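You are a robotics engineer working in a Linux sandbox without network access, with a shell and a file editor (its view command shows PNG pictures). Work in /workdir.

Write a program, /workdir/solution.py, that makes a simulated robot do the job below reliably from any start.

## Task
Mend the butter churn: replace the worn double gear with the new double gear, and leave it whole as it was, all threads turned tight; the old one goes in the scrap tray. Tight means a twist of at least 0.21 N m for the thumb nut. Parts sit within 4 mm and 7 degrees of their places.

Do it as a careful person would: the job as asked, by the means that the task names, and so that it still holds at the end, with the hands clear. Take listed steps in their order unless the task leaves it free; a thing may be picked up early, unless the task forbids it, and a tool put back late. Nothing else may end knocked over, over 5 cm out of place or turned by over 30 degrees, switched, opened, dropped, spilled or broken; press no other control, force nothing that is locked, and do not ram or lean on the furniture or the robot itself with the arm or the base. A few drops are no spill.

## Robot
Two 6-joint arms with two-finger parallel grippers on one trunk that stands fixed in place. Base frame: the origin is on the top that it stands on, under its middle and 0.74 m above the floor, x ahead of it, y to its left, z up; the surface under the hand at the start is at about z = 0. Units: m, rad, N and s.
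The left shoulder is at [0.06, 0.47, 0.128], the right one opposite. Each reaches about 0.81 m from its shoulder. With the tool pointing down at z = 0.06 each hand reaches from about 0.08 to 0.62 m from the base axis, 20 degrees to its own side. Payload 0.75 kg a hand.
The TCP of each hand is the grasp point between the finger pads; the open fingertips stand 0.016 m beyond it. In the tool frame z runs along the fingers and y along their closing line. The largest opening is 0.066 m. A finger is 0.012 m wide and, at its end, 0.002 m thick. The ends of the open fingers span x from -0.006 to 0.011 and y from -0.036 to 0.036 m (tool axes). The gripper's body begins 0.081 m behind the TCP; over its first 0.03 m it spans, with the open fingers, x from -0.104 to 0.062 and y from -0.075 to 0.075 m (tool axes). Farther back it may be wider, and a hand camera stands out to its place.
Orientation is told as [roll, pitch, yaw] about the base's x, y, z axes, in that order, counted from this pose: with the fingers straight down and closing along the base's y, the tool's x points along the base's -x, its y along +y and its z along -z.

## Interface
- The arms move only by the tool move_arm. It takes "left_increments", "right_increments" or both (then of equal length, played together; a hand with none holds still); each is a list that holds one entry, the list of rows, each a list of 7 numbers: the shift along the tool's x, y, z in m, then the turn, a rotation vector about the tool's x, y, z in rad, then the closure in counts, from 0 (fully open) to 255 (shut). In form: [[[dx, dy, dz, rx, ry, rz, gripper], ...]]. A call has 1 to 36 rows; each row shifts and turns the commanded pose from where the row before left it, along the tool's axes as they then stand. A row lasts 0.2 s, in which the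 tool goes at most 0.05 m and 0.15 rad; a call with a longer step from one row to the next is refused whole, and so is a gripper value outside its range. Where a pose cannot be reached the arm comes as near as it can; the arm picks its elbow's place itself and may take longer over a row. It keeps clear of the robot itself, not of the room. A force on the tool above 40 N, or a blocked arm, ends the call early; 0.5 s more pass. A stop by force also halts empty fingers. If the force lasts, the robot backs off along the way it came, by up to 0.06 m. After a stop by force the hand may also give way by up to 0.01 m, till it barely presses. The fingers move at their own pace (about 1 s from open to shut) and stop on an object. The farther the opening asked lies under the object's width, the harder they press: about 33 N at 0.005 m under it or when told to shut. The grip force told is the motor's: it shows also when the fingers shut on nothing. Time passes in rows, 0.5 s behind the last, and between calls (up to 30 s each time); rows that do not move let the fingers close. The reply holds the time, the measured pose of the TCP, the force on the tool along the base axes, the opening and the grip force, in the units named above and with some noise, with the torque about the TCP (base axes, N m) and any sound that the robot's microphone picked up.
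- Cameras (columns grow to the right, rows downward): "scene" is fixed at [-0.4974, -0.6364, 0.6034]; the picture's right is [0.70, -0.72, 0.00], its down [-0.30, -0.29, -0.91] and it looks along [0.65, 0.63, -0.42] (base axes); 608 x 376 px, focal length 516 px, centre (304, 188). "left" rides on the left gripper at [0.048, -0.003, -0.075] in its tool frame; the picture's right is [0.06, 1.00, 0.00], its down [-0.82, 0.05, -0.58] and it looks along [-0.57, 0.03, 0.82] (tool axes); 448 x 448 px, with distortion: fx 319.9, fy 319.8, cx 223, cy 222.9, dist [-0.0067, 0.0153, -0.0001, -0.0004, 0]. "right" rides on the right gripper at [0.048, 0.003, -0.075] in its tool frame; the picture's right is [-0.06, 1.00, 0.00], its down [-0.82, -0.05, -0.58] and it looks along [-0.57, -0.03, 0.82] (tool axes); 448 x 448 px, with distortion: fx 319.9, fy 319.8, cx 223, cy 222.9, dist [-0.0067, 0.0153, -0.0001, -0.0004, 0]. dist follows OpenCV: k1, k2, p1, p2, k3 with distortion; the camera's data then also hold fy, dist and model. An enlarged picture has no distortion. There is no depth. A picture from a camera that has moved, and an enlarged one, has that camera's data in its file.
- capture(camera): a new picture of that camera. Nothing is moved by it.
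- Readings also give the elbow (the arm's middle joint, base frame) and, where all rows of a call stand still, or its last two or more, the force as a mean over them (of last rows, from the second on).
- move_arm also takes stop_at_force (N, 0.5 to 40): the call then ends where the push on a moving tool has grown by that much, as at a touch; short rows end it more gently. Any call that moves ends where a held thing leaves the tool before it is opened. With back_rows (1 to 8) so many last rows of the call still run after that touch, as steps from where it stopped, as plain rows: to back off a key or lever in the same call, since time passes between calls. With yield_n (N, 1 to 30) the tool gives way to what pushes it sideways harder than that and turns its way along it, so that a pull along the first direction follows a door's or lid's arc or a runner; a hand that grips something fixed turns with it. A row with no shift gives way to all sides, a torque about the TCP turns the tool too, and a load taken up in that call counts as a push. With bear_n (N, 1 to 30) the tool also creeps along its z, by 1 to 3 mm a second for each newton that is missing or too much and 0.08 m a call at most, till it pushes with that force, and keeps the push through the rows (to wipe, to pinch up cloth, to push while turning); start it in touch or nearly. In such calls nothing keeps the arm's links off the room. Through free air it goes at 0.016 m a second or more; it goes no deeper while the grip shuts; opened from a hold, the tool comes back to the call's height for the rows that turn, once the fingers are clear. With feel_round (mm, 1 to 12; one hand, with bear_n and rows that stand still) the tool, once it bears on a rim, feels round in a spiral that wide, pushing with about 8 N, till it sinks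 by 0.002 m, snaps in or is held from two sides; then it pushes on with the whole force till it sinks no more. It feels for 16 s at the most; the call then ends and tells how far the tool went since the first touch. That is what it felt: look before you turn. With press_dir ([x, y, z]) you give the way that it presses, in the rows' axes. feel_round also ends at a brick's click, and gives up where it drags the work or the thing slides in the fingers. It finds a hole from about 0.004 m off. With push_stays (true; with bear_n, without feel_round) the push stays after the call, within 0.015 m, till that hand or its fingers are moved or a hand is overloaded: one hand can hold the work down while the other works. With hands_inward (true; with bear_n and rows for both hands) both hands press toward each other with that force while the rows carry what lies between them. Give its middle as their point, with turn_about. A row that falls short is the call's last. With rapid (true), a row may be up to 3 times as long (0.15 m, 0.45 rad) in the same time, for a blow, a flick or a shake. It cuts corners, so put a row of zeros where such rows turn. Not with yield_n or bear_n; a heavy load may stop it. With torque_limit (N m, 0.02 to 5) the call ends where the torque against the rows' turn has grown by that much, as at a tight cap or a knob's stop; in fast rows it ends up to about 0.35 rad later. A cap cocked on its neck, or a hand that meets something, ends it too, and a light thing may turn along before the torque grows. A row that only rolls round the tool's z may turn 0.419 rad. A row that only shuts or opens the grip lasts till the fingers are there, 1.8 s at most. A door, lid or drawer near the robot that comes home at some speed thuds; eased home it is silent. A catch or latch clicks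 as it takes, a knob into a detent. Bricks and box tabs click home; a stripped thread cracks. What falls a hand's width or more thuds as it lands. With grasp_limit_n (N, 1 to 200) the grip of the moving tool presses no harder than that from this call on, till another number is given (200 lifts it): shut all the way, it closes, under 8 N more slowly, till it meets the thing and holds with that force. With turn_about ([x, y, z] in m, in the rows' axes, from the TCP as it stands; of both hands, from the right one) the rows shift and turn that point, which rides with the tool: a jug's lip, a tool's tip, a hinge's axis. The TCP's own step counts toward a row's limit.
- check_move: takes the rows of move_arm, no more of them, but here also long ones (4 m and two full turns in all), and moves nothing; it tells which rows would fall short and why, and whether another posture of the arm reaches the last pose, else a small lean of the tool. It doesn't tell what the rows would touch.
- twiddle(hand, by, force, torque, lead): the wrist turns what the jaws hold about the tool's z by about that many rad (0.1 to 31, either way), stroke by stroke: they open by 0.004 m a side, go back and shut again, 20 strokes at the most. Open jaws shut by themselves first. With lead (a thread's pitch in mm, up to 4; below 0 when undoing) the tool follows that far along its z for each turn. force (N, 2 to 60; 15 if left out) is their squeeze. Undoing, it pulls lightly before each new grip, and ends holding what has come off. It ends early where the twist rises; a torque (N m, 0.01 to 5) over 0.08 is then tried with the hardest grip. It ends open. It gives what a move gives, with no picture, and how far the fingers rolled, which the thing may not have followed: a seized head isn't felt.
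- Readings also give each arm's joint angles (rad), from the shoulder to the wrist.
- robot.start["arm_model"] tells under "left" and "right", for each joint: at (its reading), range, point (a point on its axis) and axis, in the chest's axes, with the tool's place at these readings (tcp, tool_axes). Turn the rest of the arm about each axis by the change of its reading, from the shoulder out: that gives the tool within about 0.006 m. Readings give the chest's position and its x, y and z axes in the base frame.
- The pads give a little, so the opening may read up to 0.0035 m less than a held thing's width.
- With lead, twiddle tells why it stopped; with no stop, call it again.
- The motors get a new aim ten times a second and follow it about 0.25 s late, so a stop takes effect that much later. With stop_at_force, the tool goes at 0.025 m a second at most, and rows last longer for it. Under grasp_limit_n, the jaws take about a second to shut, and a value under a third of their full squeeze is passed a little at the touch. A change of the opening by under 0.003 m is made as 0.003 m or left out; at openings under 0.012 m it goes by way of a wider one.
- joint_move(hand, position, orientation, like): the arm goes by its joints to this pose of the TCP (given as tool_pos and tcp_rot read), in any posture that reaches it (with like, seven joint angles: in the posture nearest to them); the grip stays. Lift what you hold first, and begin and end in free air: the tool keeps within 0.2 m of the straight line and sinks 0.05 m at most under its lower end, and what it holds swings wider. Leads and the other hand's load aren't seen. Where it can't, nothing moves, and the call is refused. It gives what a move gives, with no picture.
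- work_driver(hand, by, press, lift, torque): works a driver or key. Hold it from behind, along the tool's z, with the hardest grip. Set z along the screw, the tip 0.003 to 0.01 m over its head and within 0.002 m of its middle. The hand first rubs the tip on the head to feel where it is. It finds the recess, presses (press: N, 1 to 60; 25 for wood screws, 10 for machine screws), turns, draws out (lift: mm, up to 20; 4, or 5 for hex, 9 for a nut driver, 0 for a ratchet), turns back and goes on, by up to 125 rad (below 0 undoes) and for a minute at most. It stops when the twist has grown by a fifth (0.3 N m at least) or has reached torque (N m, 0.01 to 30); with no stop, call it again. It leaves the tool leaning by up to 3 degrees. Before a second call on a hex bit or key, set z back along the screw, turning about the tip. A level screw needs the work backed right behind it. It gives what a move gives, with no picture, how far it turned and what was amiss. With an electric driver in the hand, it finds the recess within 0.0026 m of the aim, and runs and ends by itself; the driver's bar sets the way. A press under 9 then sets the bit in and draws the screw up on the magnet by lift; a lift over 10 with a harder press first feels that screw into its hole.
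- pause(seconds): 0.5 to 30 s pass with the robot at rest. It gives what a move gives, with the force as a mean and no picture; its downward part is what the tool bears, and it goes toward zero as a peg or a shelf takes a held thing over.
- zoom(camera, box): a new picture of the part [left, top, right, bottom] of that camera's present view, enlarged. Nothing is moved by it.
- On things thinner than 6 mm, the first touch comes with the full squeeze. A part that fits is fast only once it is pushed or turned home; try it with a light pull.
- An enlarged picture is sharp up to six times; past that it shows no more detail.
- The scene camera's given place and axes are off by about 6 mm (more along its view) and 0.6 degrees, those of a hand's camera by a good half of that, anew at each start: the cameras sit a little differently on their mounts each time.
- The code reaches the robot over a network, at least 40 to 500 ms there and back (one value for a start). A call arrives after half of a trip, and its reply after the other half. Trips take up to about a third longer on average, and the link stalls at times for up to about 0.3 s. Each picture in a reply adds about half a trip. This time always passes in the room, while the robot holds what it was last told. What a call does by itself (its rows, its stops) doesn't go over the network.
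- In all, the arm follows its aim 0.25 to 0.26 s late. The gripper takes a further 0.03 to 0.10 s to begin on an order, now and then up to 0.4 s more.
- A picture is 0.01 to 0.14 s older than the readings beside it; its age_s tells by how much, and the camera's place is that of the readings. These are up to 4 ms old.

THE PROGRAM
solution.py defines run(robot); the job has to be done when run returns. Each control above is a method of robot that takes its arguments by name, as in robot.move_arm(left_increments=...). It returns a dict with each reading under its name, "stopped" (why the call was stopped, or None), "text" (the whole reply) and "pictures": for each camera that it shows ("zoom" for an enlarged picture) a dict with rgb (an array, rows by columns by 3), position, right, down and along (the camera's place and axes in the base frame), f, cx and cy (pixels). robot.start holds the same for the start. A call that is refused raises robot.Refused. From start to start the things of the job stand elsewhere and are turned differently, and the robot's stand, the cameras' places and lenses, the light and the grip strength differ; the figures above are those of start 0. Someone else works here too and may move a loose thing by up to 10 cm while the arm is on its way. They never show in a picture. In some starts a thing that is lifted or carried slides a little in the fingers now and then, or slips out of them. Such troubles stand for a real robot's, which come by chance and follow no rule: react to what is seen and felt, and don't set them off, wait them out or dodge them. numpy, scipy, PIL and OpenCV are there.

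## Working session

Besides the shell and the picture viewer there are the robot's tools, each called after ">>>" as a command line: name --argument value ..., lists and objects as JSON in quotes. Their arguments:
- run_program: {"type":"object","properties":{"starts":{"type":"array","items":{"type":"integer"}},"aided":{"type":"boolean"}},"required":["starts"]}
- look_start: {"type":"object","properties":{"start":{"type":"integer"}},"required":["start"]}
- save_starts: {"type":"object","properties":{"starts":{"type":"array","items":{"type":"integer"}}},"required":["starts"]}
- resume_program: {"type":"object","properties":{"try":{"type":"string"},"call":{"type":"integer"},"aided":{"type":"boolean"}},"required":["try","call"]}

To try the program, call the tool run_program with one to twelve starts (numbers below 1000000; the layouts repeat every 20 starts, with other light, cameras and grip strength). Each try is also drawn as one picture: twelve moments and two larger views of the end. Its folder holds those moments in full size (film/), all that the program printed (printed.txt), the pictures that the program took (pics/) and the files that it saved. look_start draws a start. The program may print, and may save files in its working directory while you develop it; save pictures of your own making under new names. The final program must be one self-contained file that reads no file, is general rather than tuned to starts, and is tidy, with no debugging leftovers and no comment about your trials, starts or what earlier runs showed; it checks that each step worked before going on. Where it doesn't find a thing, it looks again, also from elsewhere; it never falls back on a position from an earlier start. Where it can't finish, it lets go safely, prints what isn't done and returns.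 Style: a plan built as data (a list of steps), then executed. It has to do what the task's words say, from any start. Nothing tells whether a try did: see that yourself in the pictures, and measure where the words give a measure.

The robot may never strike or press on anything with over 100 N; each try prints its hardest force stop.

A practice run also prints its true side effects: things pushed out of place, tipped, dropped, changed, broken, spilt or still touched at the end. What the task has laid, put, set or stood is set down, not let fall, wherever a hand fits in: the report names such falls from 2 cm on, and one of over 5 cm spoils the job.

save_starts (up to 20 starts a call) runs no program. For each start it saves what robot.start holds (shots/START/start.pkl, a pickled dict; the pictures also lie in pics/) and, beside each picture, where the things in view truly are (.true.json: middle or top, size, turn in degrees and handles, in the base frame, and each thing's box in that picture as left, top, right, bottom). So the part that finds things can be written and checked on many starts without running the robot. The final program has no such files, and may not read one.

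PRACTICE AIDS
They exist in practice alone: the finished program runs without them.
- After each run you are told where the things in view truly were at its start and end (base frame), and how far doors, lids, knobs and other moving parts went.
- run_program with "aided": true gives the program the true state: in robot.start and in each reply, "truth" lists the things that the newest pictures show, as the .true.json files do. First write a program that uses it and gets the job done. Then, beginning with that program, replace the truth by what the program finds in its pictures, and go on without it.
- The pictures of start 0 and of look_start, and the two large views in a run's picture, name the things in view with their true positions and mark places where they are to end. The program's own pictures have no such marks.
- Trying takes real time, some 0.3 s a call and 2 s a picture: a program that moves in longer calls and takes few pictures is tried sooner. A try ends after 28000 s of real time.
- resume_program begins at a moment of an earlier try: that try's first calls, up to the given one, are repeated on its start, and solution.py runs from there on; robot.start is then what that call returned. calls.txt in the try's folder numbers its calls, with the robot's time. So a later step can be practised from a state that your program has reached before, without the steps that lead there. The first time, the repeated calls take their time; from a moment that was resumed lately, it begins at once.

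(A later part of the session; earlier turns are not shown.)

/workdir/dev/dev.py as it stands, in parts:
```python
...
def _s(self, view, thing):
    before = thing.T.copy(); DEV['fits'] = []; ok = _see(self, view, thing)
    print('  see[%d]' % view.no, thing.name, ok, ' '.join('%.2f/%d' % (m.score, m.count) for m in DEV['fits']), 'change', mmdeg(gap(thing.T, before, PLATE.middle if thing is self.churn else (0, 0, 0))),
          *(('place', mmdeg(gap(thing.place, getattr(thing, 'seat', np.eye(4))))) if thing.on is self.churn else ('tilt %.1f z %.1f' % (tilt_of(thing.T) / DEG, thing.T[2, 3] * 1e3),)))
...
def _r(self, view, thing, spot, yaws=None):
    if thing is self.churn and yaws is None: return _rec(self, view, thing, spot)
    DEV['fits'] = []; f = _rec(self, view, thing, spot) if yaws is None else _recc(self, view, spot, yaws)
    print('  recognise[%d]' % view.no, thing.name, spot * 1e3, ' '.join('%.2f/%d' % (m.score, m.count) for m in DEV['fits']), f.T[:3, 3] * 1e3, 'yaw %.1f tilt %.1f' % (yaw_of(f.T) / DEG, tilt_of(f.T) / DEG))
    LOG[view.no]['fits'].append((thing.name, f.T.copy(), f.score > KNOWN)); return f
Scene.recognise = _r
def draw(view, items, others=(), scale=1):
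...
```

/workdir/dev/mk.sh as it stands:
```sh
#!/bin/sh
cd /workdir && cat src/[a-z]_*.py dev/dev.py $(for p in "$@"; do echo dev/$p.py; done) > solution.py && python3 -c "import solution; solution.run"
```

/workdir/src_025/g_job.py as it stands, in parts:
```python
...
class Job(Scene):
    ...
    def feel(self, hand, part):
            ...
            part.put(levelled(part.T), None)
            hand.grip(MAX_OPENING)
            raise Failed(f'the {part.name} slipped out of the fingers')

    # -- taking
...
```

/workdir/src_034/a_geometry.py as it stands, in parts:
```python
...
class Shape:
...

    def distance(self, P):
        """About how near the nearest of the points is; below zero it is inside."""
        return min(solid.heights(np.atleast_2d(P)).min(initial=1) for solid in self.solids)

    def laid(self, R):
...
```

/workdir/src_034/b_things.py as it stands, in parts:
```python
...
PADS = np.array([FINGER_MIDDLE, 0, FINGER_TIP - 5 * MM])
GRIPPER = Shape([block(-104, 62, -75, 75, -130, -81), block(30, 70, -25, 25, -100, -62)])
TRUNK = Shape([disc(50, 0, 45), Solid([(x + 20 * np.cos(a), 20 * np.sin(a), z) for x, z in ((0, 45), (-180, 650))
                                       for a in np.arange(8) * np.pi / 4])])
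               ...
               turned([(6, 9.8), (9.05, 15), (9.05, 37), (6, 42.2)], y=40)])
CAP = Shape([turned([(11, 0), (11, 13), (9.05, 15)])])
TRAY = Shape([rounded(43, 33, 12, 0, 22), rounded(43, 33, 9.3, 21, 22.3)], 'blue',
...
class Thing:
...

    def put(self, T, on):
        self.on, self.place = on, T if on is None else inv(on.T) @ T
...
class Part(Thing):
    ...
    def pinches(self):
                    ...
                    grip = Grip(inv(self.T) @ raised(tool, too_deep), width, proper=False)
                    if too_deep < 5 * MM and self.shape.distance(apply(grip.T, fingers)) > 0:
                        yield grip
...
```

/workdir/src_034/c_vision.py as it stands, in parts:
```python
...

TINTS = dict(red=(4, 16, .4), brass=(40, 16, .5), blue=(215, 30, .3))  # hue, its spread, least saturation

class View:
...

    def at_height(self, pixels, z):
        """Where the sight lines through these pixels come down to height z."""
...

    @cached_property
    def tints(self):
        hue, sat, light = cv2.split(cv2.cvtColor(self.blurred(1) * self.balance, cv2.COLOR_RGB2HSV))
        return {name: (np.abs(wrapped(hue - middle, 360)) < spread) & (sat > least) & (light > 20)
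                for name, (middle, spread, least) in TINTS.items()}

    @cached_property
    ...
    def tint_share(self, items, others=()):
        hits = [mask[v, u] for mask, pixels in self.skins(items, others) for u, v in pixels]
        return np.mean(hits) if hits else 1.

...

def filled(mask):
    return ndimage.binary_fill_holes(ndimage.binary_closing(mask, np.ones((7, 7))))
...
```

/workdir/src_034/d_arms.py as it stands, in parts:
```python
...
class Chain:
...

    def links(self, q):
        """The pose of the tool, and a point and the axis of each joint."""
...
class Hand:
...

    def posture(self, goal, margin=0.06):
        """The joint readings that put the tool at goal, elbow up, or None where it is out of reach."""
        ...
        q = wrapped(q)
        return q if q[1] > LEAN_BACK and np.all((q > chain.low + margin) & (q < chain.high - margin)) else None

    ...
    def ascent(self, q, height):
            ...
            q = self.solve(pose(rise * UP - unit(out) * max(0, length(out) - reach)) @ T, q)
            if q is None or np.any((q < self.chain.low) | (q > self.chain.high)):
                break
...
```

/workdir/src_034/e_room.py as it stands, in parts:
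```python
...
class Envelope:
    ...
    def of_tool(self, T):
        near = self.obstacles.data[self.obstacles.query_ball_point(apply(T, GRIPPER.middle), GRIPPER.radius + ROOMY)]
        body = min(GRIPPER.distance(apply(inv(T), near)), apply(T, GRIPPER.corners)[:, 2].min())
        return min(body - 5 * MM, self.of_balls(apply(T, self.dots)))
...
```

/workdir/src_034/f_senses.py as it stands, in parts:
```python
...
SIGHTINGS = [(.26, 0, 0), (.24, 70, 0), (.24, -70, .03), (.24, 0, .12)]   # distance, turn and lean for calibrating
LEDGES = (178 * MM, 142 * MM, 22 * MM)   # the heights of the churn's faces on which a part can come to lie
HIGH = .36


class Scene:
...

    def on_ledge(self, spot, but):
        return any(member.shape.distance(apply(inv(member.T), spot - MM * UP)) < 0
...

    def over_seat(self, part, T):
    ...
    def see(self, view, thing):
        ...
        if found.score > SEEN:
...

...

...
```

```bash
cd /workdir; cat > /tmp/e1.py <<'EOF'
exec(open('/workdir/dev/ed.py').read())
sub('src/b_things.py',
("""    def distance(self, P):
        \"\"\"About how near the nearest of the points is; below zero it is inside.\"\"\"
        return min(solid.heights(np.atleast_2d(P)).min(initial=1) for solid in self.solids)
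""", """    def distances(self, P):
        \"\"\"About how far each of the points is from the shape; below zero it is inside.\"\"\"
        return np.min([solid.heights(np.atleast_2d(P)) for solid in self.solids], axis=0)
"""),
("""GRIPPER = Shape([block(-104, 62, -75, 75, -130, -81), block(30, 70, -25, 25, -100, -62)])
""", """GRIPPER = Shape([block(-22, 20, -76, 76, -96, -72), block(-42, 40, -36, 36, -160, -80), block(20, 62, -10, 10, -92, -72),
                 Solid([(x, y, z) for x, z in ((-104, -108), (-93, -86), (-36, -104), (-36, -130), (-72, -130))
                        for y in (-26, 26)])])
"""),
("self.shape.distance(apply(grip.T, fingers)) > 0", "self.shape.distances(apply(grip.T, fingers)).min() > 0"),
("CAP = Shape([turned([(11, 0), (11, 13), (9.05, 15)])])", "CAP = Shape([turned([(11, 0), (11, 13), (9.05, 15)])], 'black')"),
("""    def put(self, T, on):""", """    def distances(self, P):
        return self.shape.distances(apply(inv(self.T), P))

    def put(self, T, on):"""),
)
sub('src/e_room.py', ("GRIPPER.distance(apply(inv(T), near))", "GRIPPER.distances(apply(inv(T), near)).min(initial=1)"))
sub('src/h_job.py', ("TRAY.distance(apply(inv(self.tray.T), part.middle - 10 * MM * UP)) < 0", "self.tray.distances(part.middle - 10 * MM * UP)[0] < 0"),
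("part.put(pose(self.below(part)) @ part.shape.laid(part.T[:3, :3]), None)", "part.put(part.T, None)"),
("hand.grip(part.grip.opening)\n\n    def take_stock", "hand.grip(MAX_OPENING)\n\n    def take_stock"))
sub('src/d_arms.py', ("if q is None or np.any((q < self.chain.low) | (q > self.chain.high)):", "if q is None or not self.chain.allows(q, .04):"),
("return q if q[1] > LEAN_BACK and np.all((q > chain.low + margin) & (q < chain.high - margin)) else None", "return q if q[1] > LEAN_BACK and chain.allows(q, .06) else None"),
("def posture(self, goal, margin=0.06):", "def posture(self, goal):"),
("""    def links(self, q):""", """    def allows(self, q, margin):
        return np.all((q > self.low + margin) & (q < self.high - margin))

    def links(self, q):"""))
sub('src/c_vision.py',
("TINTS = dict(red=(4, 16, .4), brass=(40, 16, .5), blue=(215, 30, .3))  # hue, its spread, least saturation",
 "TINTS = dict(red=(4, 16, .4), brass=(45, 21, .35), blue=(215, 30, .3))  # hue, its spread, least saturation"),
("""        return {name: (np.abs(wrapped(hue - middle, 360)) < spread) & (sat > least) & (light > 20)
                for name, (middle, spread, least) in TINTS.items()}
""", """        masks = {name: (np.abs(wrapped(hue - middle, 360)) < spread) & (sat > least) & (light > 20)
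                 for name, (middle, spread, least) in TINTS.items()}
        return dict(masks, black=(light < 120) & (sat * light < 35))
"""),
("""        hits = [mask[v, u] for mask, pixels in self.skins(items, others) for u, v in pixels]
""", """        glare = self.rgb.min(-1) > 215
        hits = [mask[v, u] for mask, pixels in self.skins(items, others) for u, v in pixels if not glare[v, u]]
"""),
("""    def at_height(self, pixels, z):""", """    @cached_property
    def grid(self):
        \"\"\"Every other pixel of every other row.\"\"\"
        return np.moveaxis(np.mgrid[:self.size[1]:2, :self.size[0]:2][::-1], 0, -1) + .5

    def at_height(self, pixels, z):"""),
)
cut('src/c_vision.py', "def filled(mask):", None, '''def blobs(mask):
    """The middle and the area of the outline round each cluster of marked pixels."""
    labels, count = ndimage.label(ndimage.binary_dilation(mask, iterations=3))
    for points in (np.argwhere(mask & (labels == k + 1))[:, ::-1] for k in range(count)):
        moments = cv2.moments(cv2.convexHull(points.astype(np.int32)))
        if moments['m00'] > 60:
            yield np.array([moments['m10'], moments['m01']]) / moments['m00'], moments['m00']
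''')
sub('src/f_senses.py',
("LEDGES = (178 * MM, 142 * MM, 22 * MM)   # the heights of the churn's faces on which a part can come to lie\n",
 "LEDGES = dict(bridge=36 * MM, plate=142 * MM, churn=22 * MM)   # the level faces on which a part can come to lie\n"),
("""        if found.score > SEEN:
            thing.put(found.T, thing.on)
        return found.score > SEEN
""", """        there = found.score > SEEN and found.count > (150 if thing is self.churn else 20)
        if there:
            thing.put(found.T, thing.on)
        return there
"""))
cut('src/f_senses.py', "    def on_ledge(self, spot, but):", "    def over_seat(", "")
cut('src/f_senses.py', "    def recognise(self, view, thing, spot):", "    def check(self, hand, part):", '''    def recognise(self, view, thing, spot):
        """The fits of a thing that lies near a spot, in whatever way, that are to be believed."""
        if thing is self.churn:
            fits = [self.recognise_churn(view, spot, np.arange(0, np.pi, 10 * DEG))]
            return [fit for fit in fits if fit.score > KNOWN]
        rigid, others = self.parted(view, thing)
        fits = [search(view, rigid, [pose(spot + z * UP) @ T for T in poses for z in (-.006, 0, .006)],
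                       others, 40, SLACK['lying'], tries=5) for poses in thing.ways_to_lie()]
        return [fit for fit in fits if fit.score > KNOWN and self.plausible(view, thing, fit)
                and abs(apply(fit.T, thing.shape.corners)[:, 2].min() - spot[2]) < 12 * MM]

    def plausible(self, view, thing, fit):
        """Tells whether a fit rests on a good part of the thing's edges, and keeps it out of other things."""
        if isinstance(thing, Part) and self.over_seat(thing, fit.T):
            return fit.count > 40
        cores = apply(fit.T, thing.shape.middles)
        return (fit.count > max(25, .4 * len(view.edges([(thing.shape, fit.T)])[0]))
                and all(shape.hollow or shape.distances(apply(inv(T), cores)).min() > -2 * MM
                        for shape, T in self.items(but=self.group(thing))))

    def agreement(self, views, thing, T):
        """How well pictures from several sides bear out a pose; below zero they don't."""
        total = 0
        for view in views:
            rigid, others = self.parted(view, thing)
            fit = search(view, rigid, [T], others, 12, SLACK['lying'], tries=1)
            total += fit.evidence if fit.score > SEEN and fit.count > 20 else -np.inf
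        return total

    # -- searching

    def mark_of(self, thing):
        """The shape by which a thing is picked out from afar."""
        return PLATE if thing is self.churn else thing.shape

    def floors(self, thing):
        """The ledges and the table, on which a thing may lie, each as its height and a test for points on it."""
        for name, z in LEDGES.items() if isinstance(thing, Part) else ():
            ledge = self.things[name]
            if ledge is not thing and ledge.upright:
                yield (ledge.T[2, 3] + z,
                       lambda P: ledge.shape.distances(apply(inv(ledge.T), P) * [1, 1, 0] + (z - MM) * UP) < 0)
        yield 0., lambda P: self.room.at(ndimage.binary_erosion(self.room.open), P)

    def telltales(self, view, thing):
        """For each floor its height, and the pixels in which something shows on it that may be the thing."""
        if not isinstance(thing, Part):
            yield 0., view.tints[self.mark_of(thing).tint]
            return
        known = self.items(but=[thing]) + self.room.body + view.fingers
        edged = (view.roughness > .04) & ~view.cover([item for item in known if item[0].hollow], 7)
        for z, on_floor in self.floors(thing):
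            P = view.at_height(view.grid, z)
            bare = on_floor(P)
            bare[bare] = ~hidden(view.eye, P[bare] + 4 * MM * UP, known)
            bare = np.kron(bare.reshape(view.grid.shape[:2]), np.ones((2, 2)))
            yield z, edged & (ndimage.distance_transform_edt(bare) > 6)

    def spots(self, views, thing):
        """Places where pictures show what may be the thing, each with its picture, the likeliest first."""
        shape, found = self.mark_of(thing), []
        area, rise = ConvexHull(shape.corners[:, :2]).volume, shape.middle[2]
        for view in views:
            for z, mask in self.telltales(view, thing):
                for pixel, size in blobs(mask):
                    spot, right, down = view.at_height(pixel + [[0, 0], [1, 0], [0, 1]], z + rise) - rise * UP
                    share = size * length(np.cross(right - spot, down - spot)) / area
                    if .15 < share < 6 and length(self.nearest(spot)[0].shoulder - spot) < .65:
                        found.append((abs(np.log(share)) + 3 * length(spot - view.eye), spot, view))
        return [entry[1:] for entry in sorted(found, key=lambda entry: entry[0])]

    def picture_of(self, thing, point, distance, turn=0.):
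        """A picture of a point where a thing is sought, by the nearest hand that gets a clear view, or None."""
        for hand in self.nearest(point):
            if not hand.hold:
                hand.set_opening(MAX_OPENING)
            view = self.look_at(hand, point, distance, turn, past=self.items(but=self.group(thing)))
            if view:
                if thing is not self.churn:
                    self.see(view, self.churn)
                return view
        return None

    def sweep(self, thing):
        """Pictures of ever less likely places, beginning round where a thing last was."""
        known, cells = self.items(but=self.group(thing)), self.room.cells
        points = [cells[::2, ::2][self.room.free(known)[::2, ::2] > 0] if not z else
                  (cells + z * UP)[on_floor(cells.reshape(-1, 3) + z * UP).reshape(cells.shape[:2])][::3]
                  for z, on_floor in self.floors(thing)]
        P = np.vstack(points) + 8 * MM * UP
        chance = (length((P - thing.middle)[:, :2]) + .06) ** -2.5
        neighbours = length(P[:, None, :2] - P[:, :2]) < .07
        for k in range(SWEEPS):
            target = P[(chance * (neighbours @ chance)).argmax()]
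            chance[length(P - target) < .03] *= .2
            view = self.picture_of(thing, target, .28, k % 3 * 120 * DEG)
            if view:
                chance[view.unhidden(P, known + view.fingers) & (length(P - view.eye) < .42)] *= .08
                yield view

    def leads(self, thing, views):
        """Spots where a thing may be: as the pictures show, where it last was, round there, and anywhere."""
        yield from (spot for spot, _ in self.spots(views, thing)[:4])
        loose, pictures = isinstance(thing, Part), self.survey(self.hands)
        if thing.place is not None:
            last = thing.middle * [1, 1, 0]
            if loose and length((apply(self.churn.T, thing.seat[:3, 3]) - last)[:2]) < .06:
                yield apply(self.churn.T, thing.seat[:3, 3]) + 4 * MM * UP
            yield last + UP * next((z for z, on_floor in self.floors(thing) if on_floor(last[None])), 0.)
            pictures = chain(self.sweep(thing), pictures)
        for view in pictures:
            yield from (spot for spot, _ in self.spots([view], thing)[:3])
        if loose:
            for turn in np.arange(8) * np.pi / 4:
                yield apply(self.churn.T, np.array([82 * np.cos(turn), 58 * np.sin(turn), 22]) * MM)
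            yield from (apply(self.tray.T, [x, 0, 0]) for x in (-.02, .02))

    def look_closely(self, thing, spot, turn):
        """Tells whether a thing is at a spot, as seen from two sides, and if so notes how it lies."""
        shape, views, fits = self.mark_of(thing), [], []
        distance = .115 + .7 * length(np.ptp(shape.corners[:, :2], axis=0))
        for side in (turn, turn + 80 * DEG):
            view = self.picture_of(thing, spot + shape.middle[2] * UP, distance, side)
            if view:
                views.append(view)
                closer = [other for other, _ in self.spots([view], thing) if 8 * MM < length(other - spot) < .05]
                fits += [fit for there in [spot, *closer[:1]] for fit in self.recognise(view, thing, there)]
            if not fits:
                return False
            spot = np.r_[apply(max(fits, key=lambda fit: fit.evidence).T, shape.middle)[:2], spot[2]]
        support, T = max(((self.agreement(views, thing, fit.T), fit.T) for fit in fits), key=lambda pair: pair[0])
        if support > 0:
            thing.put(T, self.churn if isinstance(thing, Part) and self.over_seat(thing, T) else None)
        return support > 0

    def find(self, thing, views=()):
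        """Follows all leads, each twice at most, till the thing is found."""
        thing.missing, tried = True, []
        for spot in self.leads(thing, views):
            visits = sum(length(spot - other) < .02 for other in tried)
            tried.append(spot)
            if visits < 2 and self.look_closely(thing, spot, -visits * 80 * DEG):
                thing.missing = False
                return
        raise Lost(f'the {thing.name} is not to be found')

''')
sub('src/f_senses.py', ("HIGH = .36\n", "SWEEPS = 14\nHIGH = .36\n"),
("""            found = self.recognise(view, self.churn, spot)
            if found.score > KNOWN:
                return self.churn.put(levelled(found.T), None)
""", """            for found in self.recognise(view, self.churn, spot):
                return self.churn.put(levelled(found.T), None)
"""))
sub('dev/dev.py', ("""    DEV['fits'] = []; f = _rec(self, view, thing, spot) if yaws is None else _recc(self, view, spot, yaws)
""", """    DEV['fits'] = []; res = _rec(self, view, thing, spot) if yaws is None else _recc(self, view, spot, yaws)
    f = res if yaws is not None else max(res or DEV['fits'], key=lambda m: m.evidence)
    if DEV.get('quiet'): return res
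"""), ("""'yaw %.1f tilt %.1f' % (yaw_of(f.T) / DEG, tilt_of(f.T) / DEG))
    LOG[view.no]['fits'].append((thing.name, f.T.copy(), f.score > KNOWN)); return f
""", """'yaw %.1f tilt %.1f' % (yaw_of(f.T) / DEG, tilt_of(f.T) / DEG), len(res) if yaws is None else '')
    LOG[view.no]['fits'].append((thing.name, f.T.copy(), f.score > KNOWN)); return res
"""), ("""    print('  see[%d]' % view.no""", """    if DEV.get('quiet'): return ok
    print('  see[%d]' % view.no"""))
EOF
python3 /tmp/e1.py; grep -n "distance(" src/*.py dev/sim.py
cat > dev/t12.py <<'EOF'
exec(open('/workdir/dev/falls.py').read())
DEV['quiet'] = True
for f in falls(sys.argv[1] if len(sys.argv) > 1 else '033*'):
    job, L = f['job'], f['L']; DEV['job'] = job; part = job.things[f['name']]; row = []
    for k in range(f['a'], f['b']):
        v = getview(job, L, k); job.see(v, job.churn); c = apply(job.churn.T, f['lies']); t = time.time()
        vis = v.unhidden(c[None] + .006 * UP, job.items(but=[part]) + v.fingers)[0]
        sp = [s for s, _ in job.spots([v], part)]
        hit = [i for i, s in enumerate(sp) if length((s - c)[:2]) < .012 + .5 * part.shape.radius and abs(s[2] - c[2]) < .04]
        row.append('%s%s/%d' % ('v' if vis else '-', hit[0] if hit else '_', len(sp)))
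    print(f['run'], '%-11s' % f['name'], 'z%3d t%3d' % (f['lies'][2] * 1e3, f['tilt']), ' '.join(row), '%.1fs' % (time.time() - t))
EOF
python3 dev/t12.py
```

```text
src/a_geometry.py:216:    def distance(self, P):
src/b_things.py:179:                    if too_deep < 5 * MM and self.shape.distance(apply(grip.T, fingers)) > 0:
src/e_room.py:92:        body = min(GRIPPER.distance(apply(inv(T), near)), apply(T, GRIPPER.corners)[:, 2].min())
src/f_senses.py:34:        return any(member.shape.distance(apply(inv(member.T), spot - MM * UP)) < 0
src/h_job.py:186:        return part.on not in self.hands and TRAY.distance(apply(inv(self.tray.T), part.middle - 10 * MM * UP)) < 0
  see[0] churn True 0.76/895 change [-1.19  0.32  0.05 -0.11  0.11  0.12] tilt 0.2 z -0.3
  see[0] churn True 0.79/807 change [-1.46 -0.29  1.03 -0.33 -0.27  0.13] tilt 0.4 z 0.7
  see[0] churn True 0.79/905 change [-0.22 -0.42 -0.44 -0.44 -0.6  -0.1 ] tilt 0.7 z -0.7
  see[0] churn True 0.84/990 change [-1.32  0.19 -0.02  0.14  0.08  0.19] tilt 0.2 z -0.3
  see[0] churn False 0.00/0 0.00/0 change [0. 0. 0. 0. 0. 0.] tilt 0.1 z -0.3
  see[0] churn False 0.00/0 0.00/0 change [0. 0. 0. 0. 0. 0.] tilt 0.1 z -0.3
  see[0] churn False 0.00/0 0.00/0 change [0. 0. 0. 0. 0. 0.] tilt 0.1 z -0.3
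102 cap         z  8 t180 -_/0 -_/0 -_/1 v_/0 v0/1 v0/1 v0/1 0.1s
  see[0] churn True 0.78/808 change [-0.56  0.67  0.42 -0.18  0.16  0.  ] tilt 0.1 z 0.2
  see[0] churn True 0.81/748 change [-1.09  0.33  0.95 -0.38 -0.11  0.1 ] tilt 0.3 z 0.7
  see[0] churn True 0.80/853 change [-0.32  0.07 -0.57 -0.47 -0.48 -0.1 ] tilt 0.7 z -0.8
  see[0] churn True 0.87/921 change [-1.25  0.95 -0.16  0.14  0.22  0.19] tilt 0.3 z -0.4
  see[0] churn False 0.00/0 0.00/0 change [0. 0. 0. 0. 0. 0.] tilt 0.1 z -0.3
  see[0] churn False 0.00/0 0.00/0 change [0. 0. 0. 0. 0. 0.] tilt 0.1 z -0.3
  see[0] churn True 0.84/163 change [-1.06 -0.09 -1.97 -0.1   0.2  -0.14] tilt 0.1 z -2.2
102 crank       z 13 t 90 -_/1 -_/0 -_/2 -_/0 v0/1 v0/1 v0/1 0.1s
  see[0] churn True 0.79/863 change [-1.47  0.4   0.48 -0.08  0.01  0.16] tilt 0.2 z 0.3
  see[0] churn True 0.80/757 change [-1.91 -0.19  0.94 -0.24 -0.39  0.23] tilt 0.4 z 0.7
  see[0] churn True 0.78/842 change [-0.89  0.01 -0.43 -0.33 -0.75 -0.04] tilt 0.7 z -0.6
  see[0] churn True 0.86/871 change [-1.56  0.64 -0.21  0.24 -0.04  0.3 ] tilt 0.2 z -0.4
102 collar      z183 t  0 v_/0 v_/0 v_/0 -0/1 0.0s
  see[0] churn True 0.78/1083 change [ 0.39  0.43  0.13  0.35 -0.14  0.04] tilt 0.3 z -0.1
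  see[0] churn True 0.83/955 change [ 0.06 -0.23  0.02 -0.02  0.09 -0.1 ] tilt 0.2 z -0.2
  see[0] churn True 0.79/910 change [ 0.34  0.32  0.09  0.2   0.29 -0.02] tilt 0.3 z -0.1
  see[0] churn True 0.83/790 change [ 0.6   0.   -0.46  0.18 -0.13  0.02] tilt 0.2 z -0.7
  see[0] churn True 0.89/1127 change [-0.25  0.24  0.3   0.12  0.11 -0.08] tilt 0.1 z 0.1
  see[0] churn True 0.88/920 change [-0.12 -0.11  0.35  0.18 -0.13 -0.08] tilt 0.2 z 0.1
  see[0] churn True 0.87/860 change [0.14 0.43 0.14 0.19 0.02 0.05] tilt 0.0 z -0.1
103 cap         z211 t  0 v_/0 v_/0 v_/0 v_/0 v_/0 v_/0 v_/0 0.1s
  see[0] churn True 0.78/968 change [ 0.53  0.04 -0.12  0.26 -0.17  0.07] tilt 0.2 z -0.2
  see[0] churn True 0.87/895 change [ 0.08 -0.22  0.33 -0.   -0.08  0.05] tilt 0.1 z 0.2
  see[0] churn True 0.81/770 change [0.64 0.31 0.45 0.24 0.15 0.04] tilt 0.2 z 0.3
  see[0] churn True 0.84/656 change [ 0.93 -0.84 -0.79  0.1  -0.23  0.06] tilt 0.2 z -0.9
103 crank       z173 t180 -_/1 v_/1 v_/0 v_/0 0.1s
  see[0] churn True 0.75/984 change [ 0.35  0.06 -0.13  0.17  0.04 -0.27] tilt 0.1 z -0.2
  see[0] churn True 0.84/889 change [ 0.04 -0.19  0.2   0.01  0.14 -0.09] tilt 0.1 z 0.2
  see[0] churn True 0.81/911 change [ 0.37  0.23  0.26  0.18  0.4  -0.05] tilt 0.3 z 0.2
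  see[0] churn True 0.83/702 change [ 0.91 -0.16  0.01  0.14  0.05 -0.12] tilt 0.1 z -0.0
  see[0] churn True 0.88/437 change [-0.23  0.2   0.47  0.07  0.22 -0.05] tilt 0.1 z 0.4
  see[0] churn True 0.84/638 change [ 0.09 -0.01  0.37  0.05 -0.23  0.05] tilt 0.4 z 0.3
  see[0] churn True 0.75/672 change [ 0.21  0.32  0.51  0.56  0.1  -0.2 ] tilt 0.4 z 0.5
103 collar      z147 t  0 v0/2 v_/0 v0/2 v0/1 v0/1 v0/2 v0/1 0.1s
  see[0] churn True 0.82/1076 change [ 0.63 -0.03 -0.52 -0.15 -0.22 -0.26] tilt 0.2 z -0.2
  see[0] churn True 0.86/860 change [ 0.46 -0.56 -0.19 -0.16 -0.16 -0.16] tilt 0.2 z 0.2
  see[0] churn True 0.82/855 change [ 0.23 -0.01 -0.42  0.01  0.07 -0.16] tilt 0.2 z -0.1
  see[0] churn True 0.85/652 change [ 0.99 -0.65 -1.08 -0.01 -0.27 -0.25] tilt 0.1 z -0.7
  see[0] churn True 0.84/635 change [ 0.24 -0.17  0.41 -0.03 -0.13 -0.01] tilt 0.0 z 0.8
  see[0] churn True 0.85/294 change [ 0.67 -0.27  0.01  0.13 -0.29 -0.26] tilt 0.2 z 0.4
  see[0] churn True 0.85/653 change [ 0.    0.15  0.02 -0.01 -0.3  -0.15] tilt 0.1 z 0.4
103 first nut   z192 t  0 -_/1 v_/1 v0/2 v_/1 v0/1 v0/2 v0/4 0.1s
  see[0] churn True 0.73/854 0.62/852 change [-0.07 -0.28 -0.52 -0.38  0.3  -0.23] tilt 0.4 z -0.3
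  see[0] churn True 0.74/686 0.66/680 change [-0.39 -0.4  -0.66 -0.12 -0.13  0.01] tilt 0.3 z -0.5
  see[0] churn True 0.74/781 0.70/794 change [-0.1  -0.04  0.15  0.32 -0.02 -0.07] tilt 0.4 z 0.3
  see[0] churn True 0.82/574 change [-0.25 -0.78 -1.36 -0.26  0.05  0.06] tilt 0.2 z -1.2
103 second nut  z  7 t180 -1/3 -_/0 -1/4 -0/3 0.1s
  see[0] churn True 0.63/614 0.47/618 change [ 0.73 -0.22 -0.19  0.2  -0.47 -0.04] tilt 0.5 z -0.1
  see[0] churn True 0.76/501 change [ 0.54 -0.65 -0.29 -0.02 -0.28  0.05] tilt 0.3 z -0.2
  see[0] churn True 0.73/653 0.67/659 change [ 1.01 -0.02  0.16  0.47 -0.23  0.19] tilt 0.5 z 0.2
  see[0] churn True 0.81/482 change [ 0.16 -0.08 -0.72 -0.26 -0.04  0.13] tilt 0.2 z -0.7
  see[0] churn True 0.86/49 change [ 0.87  0.14  0.17 -0.31 -0.1   0.19] tilt 0.3 z 0.2
  see[0] churn True 0.95/87 change [-2.76  3.83 -2.02 -0.53  0.1  -0.12] tilt 0.5 z -1.9
  see[0] churn True 1.00/61 change [-0.76 -0.1   0.66  0.19 -0.19  0.21] tilt 0.3 z 0.7
103 bridge      z 15 t 75 v0/1 -_/1 v0/1 v0/1 v0/1 v0/1 v0/1 0.1s
  see[0] churn True 0.69/514 0.58/506 change [ 0.29  0.   -1.74 -0.37 -0.21 -0.09] tilt 0.4 z -1.7
  see[0] churn True 0.83/518 change [-0.46 -0.4  -0.76 -0.33  0.01 -0.2 ] tilt 0.2 z -0.7
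  see[0] churn True 0.74/556 0.69/546 change [ 0.41 -0.4  -0.31  0.2   0.04  0.34] tilt 0.7 z -0.3
  see[0] churn True 0.85/458 change [ 0.01  0.21 -1.22 -0.43  0.13 -0.12] tilt 0.1 z -1.2
  see[0] churn True 0.78/249 change [ 1.57 -1.73  0.28  0.67 -0.36  0.18] tilt 1.3 z 0.3
  see[0] churn False 0.00/0 0.00/0 change [0. 0. 0. 0. 0. 0.] tilt 0.5 z 0.0
  see[0] churn False 0.00/0 0.00/0 change [0. 0. 0. 0. 0. 0.] tilt 0.5 z 0.0
103 crank gear  z 27 t  0 v0/3 v0/1 v0/3 -_/2 v0/3 v0/1 v0/1 0.2s
  see[0] churn True 0.77/444 change [ 0.26  0.4   0.01 -0.45 -0.17 -0.38] tilt 0.2 z -0.3
  see[0] churn True 0.85/426 change [-0.17 -0.05  0.03 -0.08 -0.52 -0.4 ] tilt 0.3 z -0.3
  see[0] churn True 0.84/488 change [ 0.22  0.39  0.03  0.35 -0.52 -0.2 ] tilt 0.6 z -0.3
  see[0] churn True 0.88/408 change [-0.12  0.03 -0.47 -0.38 -0.36 -0.36] tilt 0.1 z -0.8
103 worn gear   z153 t  0 -1/2 -0/1 v0/2 -_/2 0.1s
  see[0] churn True 0.84/1036 change [-0.31 -0.02 -0.18 -0.    0.08 -0.01] tilt 0.3 z -0.0
  see[0] churn True 0.84/870 change [-0.76  0.52 -0.09  0.45 -0.14 -0.04] tilt 0.4 z 0.1
  see[0] churn True 0.85/1007 change [-0.15 -0.06 -0.43 -0.04 -0.2   0.03] tilt 0.1 z -0.3
  see[0] churn True 0.82/883 change [ 0.36  0.72 -0.62  0.09 -0.25  0.12] tilt 0.1 z -0.5
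  see[0] churn True 0.81/1014 change [-0.26 -0.02 -0.31  0.03  0.01 -0.13] tilt 0.2 z -0.1
  see[0] churn True 0.86/995 change [-0.38  0.27  0.14  0.08 -0.18  0.03] tilt 0.0 z 0.3
  see[0] churn True 0.87/839 change [-0.75 -0.24 -0.35 -0.08  0.1  -0.11] tilt 0.3 z -0.2
106 cap         z186 t  0 v_/0 v_/0 v_/0 v_/0 v_/0 v_/0 v_/0 0.1s
  see[0] churn True 0.80/789 change [-0.06  0.42  0.   -0.06  0.21  0.03] tilt 0.4 z -0.1
  see[0] churn True 0.84/656 change [-0.29  0.52  0.09  0.44 -0.23  0.02] tilt 0.4 z 0.0
  see[0] churn True 0.85/891 change [ 0.33  0.28  0.13 -0.01 -0.2   0.07] tilt 0.1 z 0.0
  see[0] churn True 0.83/745 change [ 0.25  0.61 -0.72  0.06 -0.23  0.13] tilt 0.1 z -0.8
106 crank       z208 t  0 v_/1 v_/1 v_/0 v_/0 0.2s
  see[0] churn True 0.83/938 change [-0.67 -0.08  0.08 -0.13  0.21  0.06] tilt 0.2 z 0.1
  see[0] churn True 0.88/812 change [-1.04 -0.23 -0.09  0.17 -0.08 -0.06] tilt 0.3 z -0.1
  see[0] churn True 0.85/971 change [-0.08 -0.16 -0.07 -0.08 -0.08 -0.03] tilt 0.1 z -0.1
  see[0] churn True 0.83/752 change [ 0.24 -0.37 -0.49 -0.14 -0.12  0.1 ] tilt 0.1 z -0.5
106 collar      z183 t  0 -0/1 -_/0 -0/1 -0/1 0.1s
  see[0] churn True 0.82/966 change [-0.2   0.01 -0.18 -0.17 -0.05 -0.19] tilt 0.2 z -0.2
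  see[0] churn True 0.88/864 change [-0.68  0.19 -0.26  0.31 -0.46 -0.11] tilt 0.4 z -0.3
  see[0] churn True 0.87/1033 change [-0.06 -0.19 -0.21 -0.08 -0.33 -0.13] tilt 0.1 z -0.2
  see[0] churn True 0.83/745 change [ 0.06  0.4  -0.69 -0.07 -0.36 -0.13] tilt 0.1 z -0.7
  see[0] churn True 0.94/294 change [ 0.54 -0.61 -0.08  0.08 -0.18 -0.06] tilt 0.1 z -0.1
  see[0] churn True 0.85/644 change [ 0.05 -0.61  0.32  0.19  0.04 -0.23] tilt 0.3 z 0.3
  see[0] churn True 0.98/211 change [ 0.34  0.57  2.6  -0.71 -0.14 -0.18] tilt 0.7 z 2.6
106 first nut   z  8 t180 -_/0 v0/1 -_/0 v0/1 v0/1 v0/3 v0/1 0.1s
  see[0] churn True 0.81/955 change [ 0.55 -0.08 -0.37 -0.11  0.14  0.09] tilt 0.4 z -0.0
  see[0] churn True 0.89/855 change [ 0.11  0.7  -0.65  0.49 -0.21  0.  ] tilt 0.4 z -0.3
  see[0] churn True 0.83/967 change [ 0.79  0.08 -0.21  0.17 -0.23 -0.03] tilt 0.1 z 0.1
  see[0] churn True 0.82/744 change [ 1.35  0.92 -0.46 -0.03 -0.22  0.13] tilt 0.1 z -0.1
  see[0] churn True 0.94/116 change [ 2.96  2.47 -1.78  0.38 -1.39 -0.26] tilt 1.3 z -1.4
  see[0] churn True 0.89/40 change [ 4.23 -0.61  1.25 -0.41  0.58  0.46] tilt 0.9 z 1.6
  see[0] churn True 0.89/280 change [ 2.58 -0.1  -0.7  -0.23 -0.43  0.74] tilt 0.4 z -0.4
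106 second nut  z  7 t  0 v_/0 v0/1 -_/0 v0/1 v0/1 v0/2 v0/2 0.1s
  see[0] churn True 0.71/486 0.63/503 change [ 0.43 -0.05 -0.34 -0.34  0.73  0.39] tilt 0.7 z -0.2
  see[0] churn True 0.72/454 0.12/451 change [-0.66  0.85 -1.43  0.12  0.82 -0.07] tilt 0.7 z -1.3
  see[0] churn True 0.74/537 0.69/552 change [-0.44 -0.14 -0.53 -0.11 -0.23 -0.02] tilt 0.3 z -0.4
  see[0] churn True 0.80/512 change [ 0.02  0.51 -1.15 -0.22  0.01  0.04] tilt 0.2 z -1.0
  see[0] churn True 0.92/215 change [ 0.19  2.33 -1.51 -0.16  0.39  0.18] tilt 0.3 z -1.4
  see[0] churn True 0.90/150 change [-3.42 -0.3   0.74 -0.52 -0.69 -0.04] tilt 0.9 z 0.9
  see[0] churn True 0.97/272 change [ 1.17  1.96 -1.71 -0.61  0.64  0.  ] tilt 0.8 z -1.5
106 bridge      z 26 t174 -_/0 v0/2 v0/1 v0/1 v0/1 v0/1 v0/1 0.1s
  see[0] churn True 0.85/1050 change [ 0.06  0.07 -0.13 -0.01 -0.04  0.1 ] tilt 0.1 z 0.0
  see[0] churn True 0.89/925 change [-0.17  0.72 -0.34  0.2  -0.46 -0.  ] tilt 0.4 z -0.2
  see[0] churn True 0.87/991 change [ 0.57  0.2  -0.41  0.17 -0.18  0.15] tilt 0.1 z -0.2
  see[0] churn True 0.80/754 change [ 0.47 -0.9  -1.5  -0.2  -0.45 -0.1 ] tilt 0.4 z -1.3
  see[0] churn True 1.00/142 change [-1.88 -0.67  0.89 -0.03  0.2   0.21] tilt 0.3 z 1.1
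  see[0] churn True 0.99/141 change [-2.49 -0.88 -1.04 -0.26  0.88  0.11] tilt 1.1 z -0.8
  see[0] churn True 0.91/119 change [-1.25 -0.45 -3.11 -0.86  1.54  0.08] tilt 1.9 z -2.9
97 cap         z 11 t 86 v0/1 -_/0 -_/0 v0/1 v0/1 v0/1 v0/1 0.1s
  see[0] churn True 0.82/826 change [ 0.29  0.14 -0.25 -0.05  0.03 -0.07] tilt 0.2 z -0.0
  see[0] churn True 0.90/721 change [-0.24  0.4  -0.12  0.12 -0.48  0.09] tilt 0.4 z 0.1
  see[0] churn True 0.85/835 change [ 0.6   0.38  0.01  0.25 -0.21  0.02] tilt 0.3 z 0.2
  see[0] churn True 0.75/618 change [ 0.91 -1.06 -1.83 -0.27 -0.46 -0.09] tilt 0.4 z -1.6
  see[0] churn True 0.81/726 change [ 0.04 -0.04 -0.06  0.12  0.05 -0.02] tilt 0.2 z 0.1
  see[0] churn True 0.81/700 change [ 0.44  0.54  0.62  0.35 -0.37 -0.  ] tilt 0.4 z 0.8
  see[0] churn True 0.82/787 change [ 0.07  0.08 -0.23 -0.04  0.18 -0.04] tilt 0.3 z -0.0
97 crank       z208 t  0 v_/0 v_/0 v_/0 v_/1 v_/0 v_/0 v_/1 0.1s
  see[0] churn True 0.85/1071 change [-0.15  0.14  0.13 -0.17 -0.16  0.01] tilt 0.2 z 0.2
  see[0] churn True 0.88/908 change [ 0.17  0.45  0.39  0.07 -0.55  0.13] tilt 0.4 z 0.5
  see[0] churn True 0.87/1005 change [-0.24  0.43 -0.64  0.06 -0.33  0.09] tilt 0.2 z -0.6
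  see[0] churn True 0.87/862 change [ 0.55 -0.59 -0.14  0.02 -0.41  0.16] tilt 0.2 z -0.1
  see[0] churn True 0.76/540 change [ 2.07 -0.62 -0.96  0.28 -0.15 -0.17] tilt 0.2 z -0.9
  see[0] churn True 0.61/43 0.00/0 change [ 0.75  0.16 -1.24  0.   -0.83 -0.31] tilt 0.7 z -1.2
  see[0] churn True 0.96/114 change [ 3.17  1.83 -0.67  0.25 -0.34  0.22] tilt 0.3 z -0.6
98 cap         z  8 t  0 -_/1 v_/0 v_/0 -_/0 v0/1 v0/1 v0/1 0.1s
  see[0] churn True 0.76/817 change [-0.18 -0.15  0.19  0.14  0.11  0.09] tilt 0.2 z 0.1
  see[0] churn True 0.83/668 change [-0.    0.01  0.35  0.24 -0.34  0.18] tilt 0.4 z 0.2
  see[0] churn True 0.85/815 change [ 0.07 -0.29 -0.1   0.34 -0.27  0.12] tilt 0.3 z -0.2
  see[0] churn True 0.77/601 change [ 0.69 -1.11 -0.48  0.14 -0.22  0.21] tilt 0.3 z -0.6
  see[0] churn True 0.79/576 change [-0.02 -0.26  0.41  0.1   0.03  0.25] tilt 0.2 z 0.3
  see[0] churn True 0.84/666 change [ 0.26 -0.01  0.45  0.33 -0.18  0.04] tilt 0.2 z 0.3
  see[0] churn True 0.84/762 change [-0.16 -0.03  0.08  0.24  0.22  0.12] tilt 0.2 z -0.0
98 crank       z219 t 28 v_/1 v_/0 v_/1 v_/1 v_/0 v_/0 v_/2 0.1s
  see[0] churn True 0.83/895 change [-0.2  -0.14  0.12 -0.13  0.09 -0.06] tilt 0.2 z 0.4
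  see[0] churn True 0.92/691 change [-0.33 -0.08  0.16  0.09 -0.44  0.13] tilt 0.4 z 0.4
  see[0] churn True 0.88/923 change [-0.22 -0.41 -0.56  0.04 -0.14  0.02] tilt 0.1 z -0.3
  see[0] churn True 0.86/696 change [ 0.57 -0.48 -0.22 -0.04 -0.34  0.05] tilt 0.3 z 0.0
98 collar      z183 t  0 -_/0 -_/0 -_/0 -_/0 0.1s
  see[0] churn True 0.82/881 change [-0.18  0.01 -0.32 -0.1  -0.08  0.12] tilt 0.2 z 0.3
  see[0] churn True 0.89/722 change [-0.38  0.44 -0.48  0.12 -0.51  0.17] tilt 0.3 z 0.2
  see[0] churn True 0.88/882 change [-0.23  0.14 -0.8   0.11 -0.32  0.17] tilt 0.1 z -0.2
  see[0] churn True 0.87/730 change [ 0.18 -0.51 -0.19 -0.17 -0.46  0.16] tilt 0.3 z 0.5
  see[0] churn True 0.96/120 change [ 4.18 -1.86 -2.47  0.15  1.14 -0.49] tilt 1.3 z -1.8
  see[0] churn True 0.95/121 change [ 2.66  3.22  0.66 -1.23  0.47 -0.29] tilt 1.4 z 1.3
  see[0] churn True 0.90/184 change [ 0.04 -2.22 -1.51  0.05 -0.64  0.28] tilt 0.4 z -0.9
98 first nut   z  7 t180 -0/1 v0/1 v0/1 -_/0 v0/1 v0/1 v0/3 0.1s
  see[0] churn True 0.83/901 change [-0.01 -0.7  -0.35 -0.12 -0.05 -0.11] tilt 0.2 z 0.1
  see[0] churn True 0.89/669 change [-0.28 -0.4  -0.42  0.1  -0.49 -0.02] tilt 0.4 z 0.1
  see[0] churn True 0.88/887 change [-0.03 -0.56 -1.01  0.1  -0.21  0.02] tilt 0.1 z -0.5
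  see[0] churn True 0.81/611 change [ 0.58 -0.77 -0.08 -0.29 -0.47 -0.02] tilt 0.5 z 0.4
  see[0] churn True 0.79/304 change [-0.91 -1.01 -0.56  0.22 -0.18  0.52] tilt 0.2 z -0.1
  see[0] churn True 0.89/883 change [ 0.98 -0.25  0.45  0.39 -0.04  0.02] tilt 0.3 z 0.9
  see[0] churn True 0.97/289 change [ 0.64  0.38  0.32  0.43 -0.15 -0.22] tilt 0.4 z 0.8
98 second nut  z  8 t180 v0/4 v_/0 -_/0 v0/1 v0/2 v0/1 v0/1 0.1s
  see[0] churn True 0.78/528 change [-0.32  0.24 -0.74 -0.24 -0.27  0.02] tilt 0.6 z -1.0
  see[0] churn True 0.85/417 change [-0.33 -0.37  0.69 -0.07 -0.11  0.16] tilt 0.4 z 0.4
  see[0] churn True 0.77/604 change [-0.24 -0.54  0.36 -0.14  0.18  0.34] tilt 0.1 z 0.1
  see[0] churn True 0.75/387 change [-0.06 -0.13  0.68 -0.44 -0.01  0.25] tilt 0.5 z 0.4
98 bridge      z160 t  0 -_/1 -_/0 -_/1 -_/0 0.1s
  see[0] churn True 0.82/638 change [-0.62 -0.35  0.79 -0.1   0.39  0.44] tilt 0.2 z 0.0
  see[0] churn True 0.88/548 change [-0.74 -0.12  1.12  0.18 -0.2   0.59] tilt 0.6 z 0.3
  see[0] churn True 0.89/610 change [-0.52 -0.29  0.22  0.22  0.14  0.66] tilt 0.3 z -0.6
  see[0] churn True 0.87/509 change [-0.09 -1.05  0.64 -0.29 -0.    0.52] tilt 0.5 z -0.1
  see[0] churn True 0.93/177 change [ 0.59  0.74 -1.57 -0.03  0.77  0.27] tilt 0.4 z -2.3
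  see[0] churn True 0.92/370 change [ 0.11 -0.05  0.7   0.37  0.32  0.61] tilt 0.3 z -0.1
  see[0] churn True 0.95/141 change [-2.45 -3.78 -0.18  2.69 -1.29 -0.05] tilt 3.1 z -0.7
98 crank gear  z 14 t114 -0/1 v0/1 -_/0 v1/2 v0/1 v_/2 v1/2 0.1s
  see[0] churn True 0.86/489 change [-0.45 -0.4   0.88 -0.19 -0.34 -0.04] tilt 0.1 z 0.4
  see[0] churn True 0.92/489 change [-0.48 -0.16  1.12 -0.02 -0.95  0.06] tilt 0.7 z 0.6
  see[0] churn True 0.89/454 change [-0.15 -0.25 -0.14  0.05 -0.7   0.08] tilt 0.4 z -0.7
  see[0] churn True 0.86/437 change [ 0.08 -0.97  0.25 -0.32 -0.71 -0.08] tilt 0.5 z -0.3
98 worn gear   z153 t  0 -0/3 -0/1 -0/1 -0/1 0.1s
  see[0] churn True 0.80/908 change [ 0.17  0.53 -1.31  0.44 -0.23 -0.02] tilt 0.5 z -1.1
  see[0] churn True 0.85/816 change [-0.89  0.31 -0.73  0.4   0.59 -0.02] tilt 0.7 z -0.5
  see[0] churn True 0.80/924 change [ 0.6   0.12 -0.89  0.22  0.11 -0.11] tilt 0.2 z -0.7
  see[0] churn True 0.82/905 change [ 0.19 -0.36 -0.13  0.   -0.06 -0.21] tilt 0.1 z 0.1
  see[0] churn False 0.00/0 0.00/0 change [0. 0. 0. 0. 0. 0.] tilt 0.1 z 0.2
  see[0] churn False 0.00/0 0.00/0 change [0. 0. 0. 0. 0. 0.] tilt 0.1 z 0.2
  see[0] churn False 0.00/0 0.00/0 change [0. 0. 0. 0. 0. 0.] tilt 0.1 z 0.2
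99 cap         z 11 t 86 -_/1 -_/1 -_/0 v0/1 v0/1 v0/1 v0/1 0.1s
  see[0] churn True 0.84/899 change [ 0.3   0.31 -0.41 -0.35  0.11  0.06] tilt 0.1 z -0.2
  see[0] churn True 0.87/806 change [-0.93  0.83 -0.23 -0.05  0.82  0.15] tilt 0.7 z -0.0
  see[0] churn True 0.83/870 change [ 0.99  0.62 -0.11 -0.3   0.18 -0.11] tilt 0.1 z 0.1
  see[0] churn True 0.83/830 change [ 0.74 -0.28 -0.48 -0.39  0.04 -0.18] tilt 0.1 z -0.3
  see[0] churn True 0.96/123 change [ 0.45  0.55  0.61 -0.52 -0.2   0.29] tilt 0.4 z 0.8
  see[0] churn True 0.89/100 change [-3.17  0.65  0.3  -0.72 -0.79 -0.29] tilt 1.0 z 0.5
  see[0] churn True 0.85/285 change [ 3.48  1.15  0.11 -0.78  0.04 -0.22] tilt 0.5 z 0.3
99 crank       z 12 t 90 -_/1 -_/0 -0/1 v0/1 v0/2 v0/2 v0/2 0.1s
  see[0] churn True 0.80/903 change [ 0.46 -0.04  0.45 -0.29  0.01 -0.02] tilt 0.1 z 0.2
  see[0] churn True 0.87/832 change [-0.6   0.61  0.03 -0.03  0.68  0.  ] tilt 0.7 z -0.2
  see[0] churn True 0.83/880 change [ 0.46  0.36  0.18 -0.14  0.15 -0.16] tilt 0.1 z -0.0
  see[0] churn True 0.82/816 change [-0.05 -0.51 -0.47 -0.25  0.08 -0.32] tilt 0.1 z -0.7
  see[0] churn True 0.82/939 change [ 0.06 -0.12  0.3  -0.13  0.09  0.07] tilt 0.1 z 0.1
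  see[0] churn True 0.85/885 change [ 0.02 -0.2   0.46 -0.25 -0.16 -0.04] tilt 0.2 z 0.2
  see[0] churn True 0.84/961 change [-0.23  0.12  0.24 -0.04  0.08 -0.08] tilt 0.2 z 0.0
99 collar      z183 t  0 v0/2 v_/0 v1/2 v0/1 v0/2 v_/3 v0/2 0.1s
  see[0] churn True 0.82/885 change [ 0.36 -0.39 -0.44 -0.25 -0.11  0.05] tilt 0.1 z 0.0
  see[0] churn True 0.87/815 change [-0.28 -0.01 -0.5  -0.03  0.54  0.06] tilt 0.6 z -0.0
  see[0] churn True 0.83/892 change [ 0.77 -0.08 -0.21 -0.14 -0.03 -0.1 ] tilt 0.1 z 0.3
  see[0] churn True 0.80/776 change [ 0.46 -0.54 -0.85 -0.29 -0.15 -0.13] tilt 0.1 z -0.4
  see[0] churn True 0.85/282 change [-0.4   1.3   2.16 -0.85  0.09 -0.22] tilt 0.7 z 2.6
  see[0] churn True 0.88/244 change [ 0.05  1.42  1.78 -0.78  0.23 -0.44] tilt 0.7 z 2.3
  see[0] churn True 0.82/196 change [-0.17  0.12  2.05  0.76  0.38 -0.74] tilt 1.0 z 2.5
99 first nut   z 14 t 90 -_/1 v0/1 v_/1 -0/1 v0/1 v0/1 v0/1 0.1s
  see[0] churn True 0.78/793 change [-0.29 -0.41  0.64 -0.04  0.12 -0.21] tilt 0.1 z 0.2
  see[0] churn True 0.84/750 change [-0.87 -0.14  0.5   0.12  0.77 -0.04] tilt 0.7 z 0.0
  see[0] churn True 0.82/814 change [ 0.25  0.01  0.23  0.04  0.12 -0.36] tilt 0.1 z -0.2
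  see[0] churn True 0.82/791 change [ 0.02 -1.06 -0.37 -0.09 -0.05 -0.35] tilt 0.1 z -0.8
  see[0] churn True 0.83/878 change [-0.57 -0.6   0.49 -0.03  0.09 -0.09] tilt 0.1 z 0.0
  see[0] churn True 0.80/783 change [-0.   -0.49  0.33 -0.27 -0.27 -0.07] tilt 0.4 z -0.1
  see[0] churn True 0.79/992 change [-0.24 -0.25  0.26 -0.02  0.02 -0.27] tilt 0.0 z -0.2
99 second nut  z186 t  0 v_/1 v0/2 v0/2 v_/3 v_/1 v0/3 v0/1 0.1s
  see[0] churn True 0.85/408 change [ 0.29  0.26  0.13  0.82 -0.36 -0.15] tilt 0.7 z 0.1
  see[0] churn True 0.79/421 change [-0.82  0.57  0.27  0.21  0.62 -0.26] tilt 0.8 z 0.3
  see[0] churn True 0.79/589 change [ 0.66  0.61  0.22  0.19 -0.06 -0.3 ] tilt 0.2 z 0.2
  see[0] churn True 0.77/544 change [-0.37 -0.8  -0.61  0.04 -0.25 -0.54] tilt 0.1 z -0.6
99 bridge      z160 t  0 -_/0 -_/0 -_/2 -_/1 0.1s
  see[0] churn True 0.75/450 change [ 0.14  0.18 -0.22  0.53 -0.06  0.14] tilt 0.6 z -0.2
  see[0] churn True 0.81/457 change [-0.54  0.42 -0.96  0.01  0.9   0.21] tilt 0.8 z -0.9
  see[0] churn True 0.79/603 change [ 0.29  0.22 -0.01 -0.12  0.21  0.16] tilt 0.2 z 0.0
  see[0] churn True 0.83/559 change [ 0.11 -0.7  -0.87 -0.12 -0.07  0.01] tilt 0.2 z -0.8
  see[0] churn True 0.73/360 0.62/367 change [ 0.09  0.01 -0.4  -0.2   0.39  0.4 ] tilt 0.4 z -0.4
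  see[0] churn True 0.81/522 change [-0.1  -0.16 -0.03  0.11  0.1   0.08] tilt 0.1 z 0.0
  see[0] churn True 0.72/536 0.67/540 change [-0.18 -0.15 -0.06  0.01  0.09  0.25] tilt 0.0 z -0.0
99 crank gear  z183 t  0 v_/1 v_/1 v_/1 v_/1 v_/1 v_/1 v_/0 0.1s
  see[0] churn True 0.86/357 change [ 0.06  0.52 -0.84  0.62 -0.53  0.02] tilt 0.7 z -0.8
  see[0] churn True 0.90/489 change [-1.21  0.45 -0.63  0.09  0.56  0.04] tilt 0.7 z -0.6
  see[0] churn True 0.88/467 change [ 0.4   0.29  0.01  0.07 -0.28 -0.08] tilt 0.1 z 0.1
  see[0] churn True 0.89/467 change [ 0.12 -0.52 -0.72 -0.15 -0.32 -0.2 ] tilt 0.3 z -0.7
  see[0] churn True 0.88/354 change [ 0.38 -0.15  0.07  0.46 -0.24  0.03] tilt 0.4 z 0.1
  see[0] churn True 0.92/191 change [-2.32  5.34  5.97 -0.37 -1.97 -0.02] tilt 1.8 z 6.1
  see[0] churn True 0.82/402 change [ 0.7  -0.02  0.5   0.1  -0.36  0.01] tilt 0.2 z 0.6
99 worn gear   z 16 t130 v1/3 -_/2 v1/4 v0/2 v1/2 v0/2 v0/2 0.1sTraceback (most recent call last):
  File "/tmp/e1.py", line 2, in <module>
    sub('src/b_things.py',
    ~~~^^^^^^^^^^^^^^^^^^^
    ("""    def distance(self, P):
    ^^^^^^^^^^^^^^^^^^^^^^^^^^^^^^
    ...<16 lines>...
        def put(self, T, on):"""),
        ^^^^^^^^^^^^^^^^^^^^^^^^^^
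    )
    ^
  File "<string>", line 4, in sub
AssertionError: ('src/b_things.py', '    def distance(self, P):\n        """About how near the nearest of the points is; below zero it is inside."""\n        return min(solid.heights(np.atleast_2d(P)).min(initial=1) for solid in self.solids)\n', 0)
```

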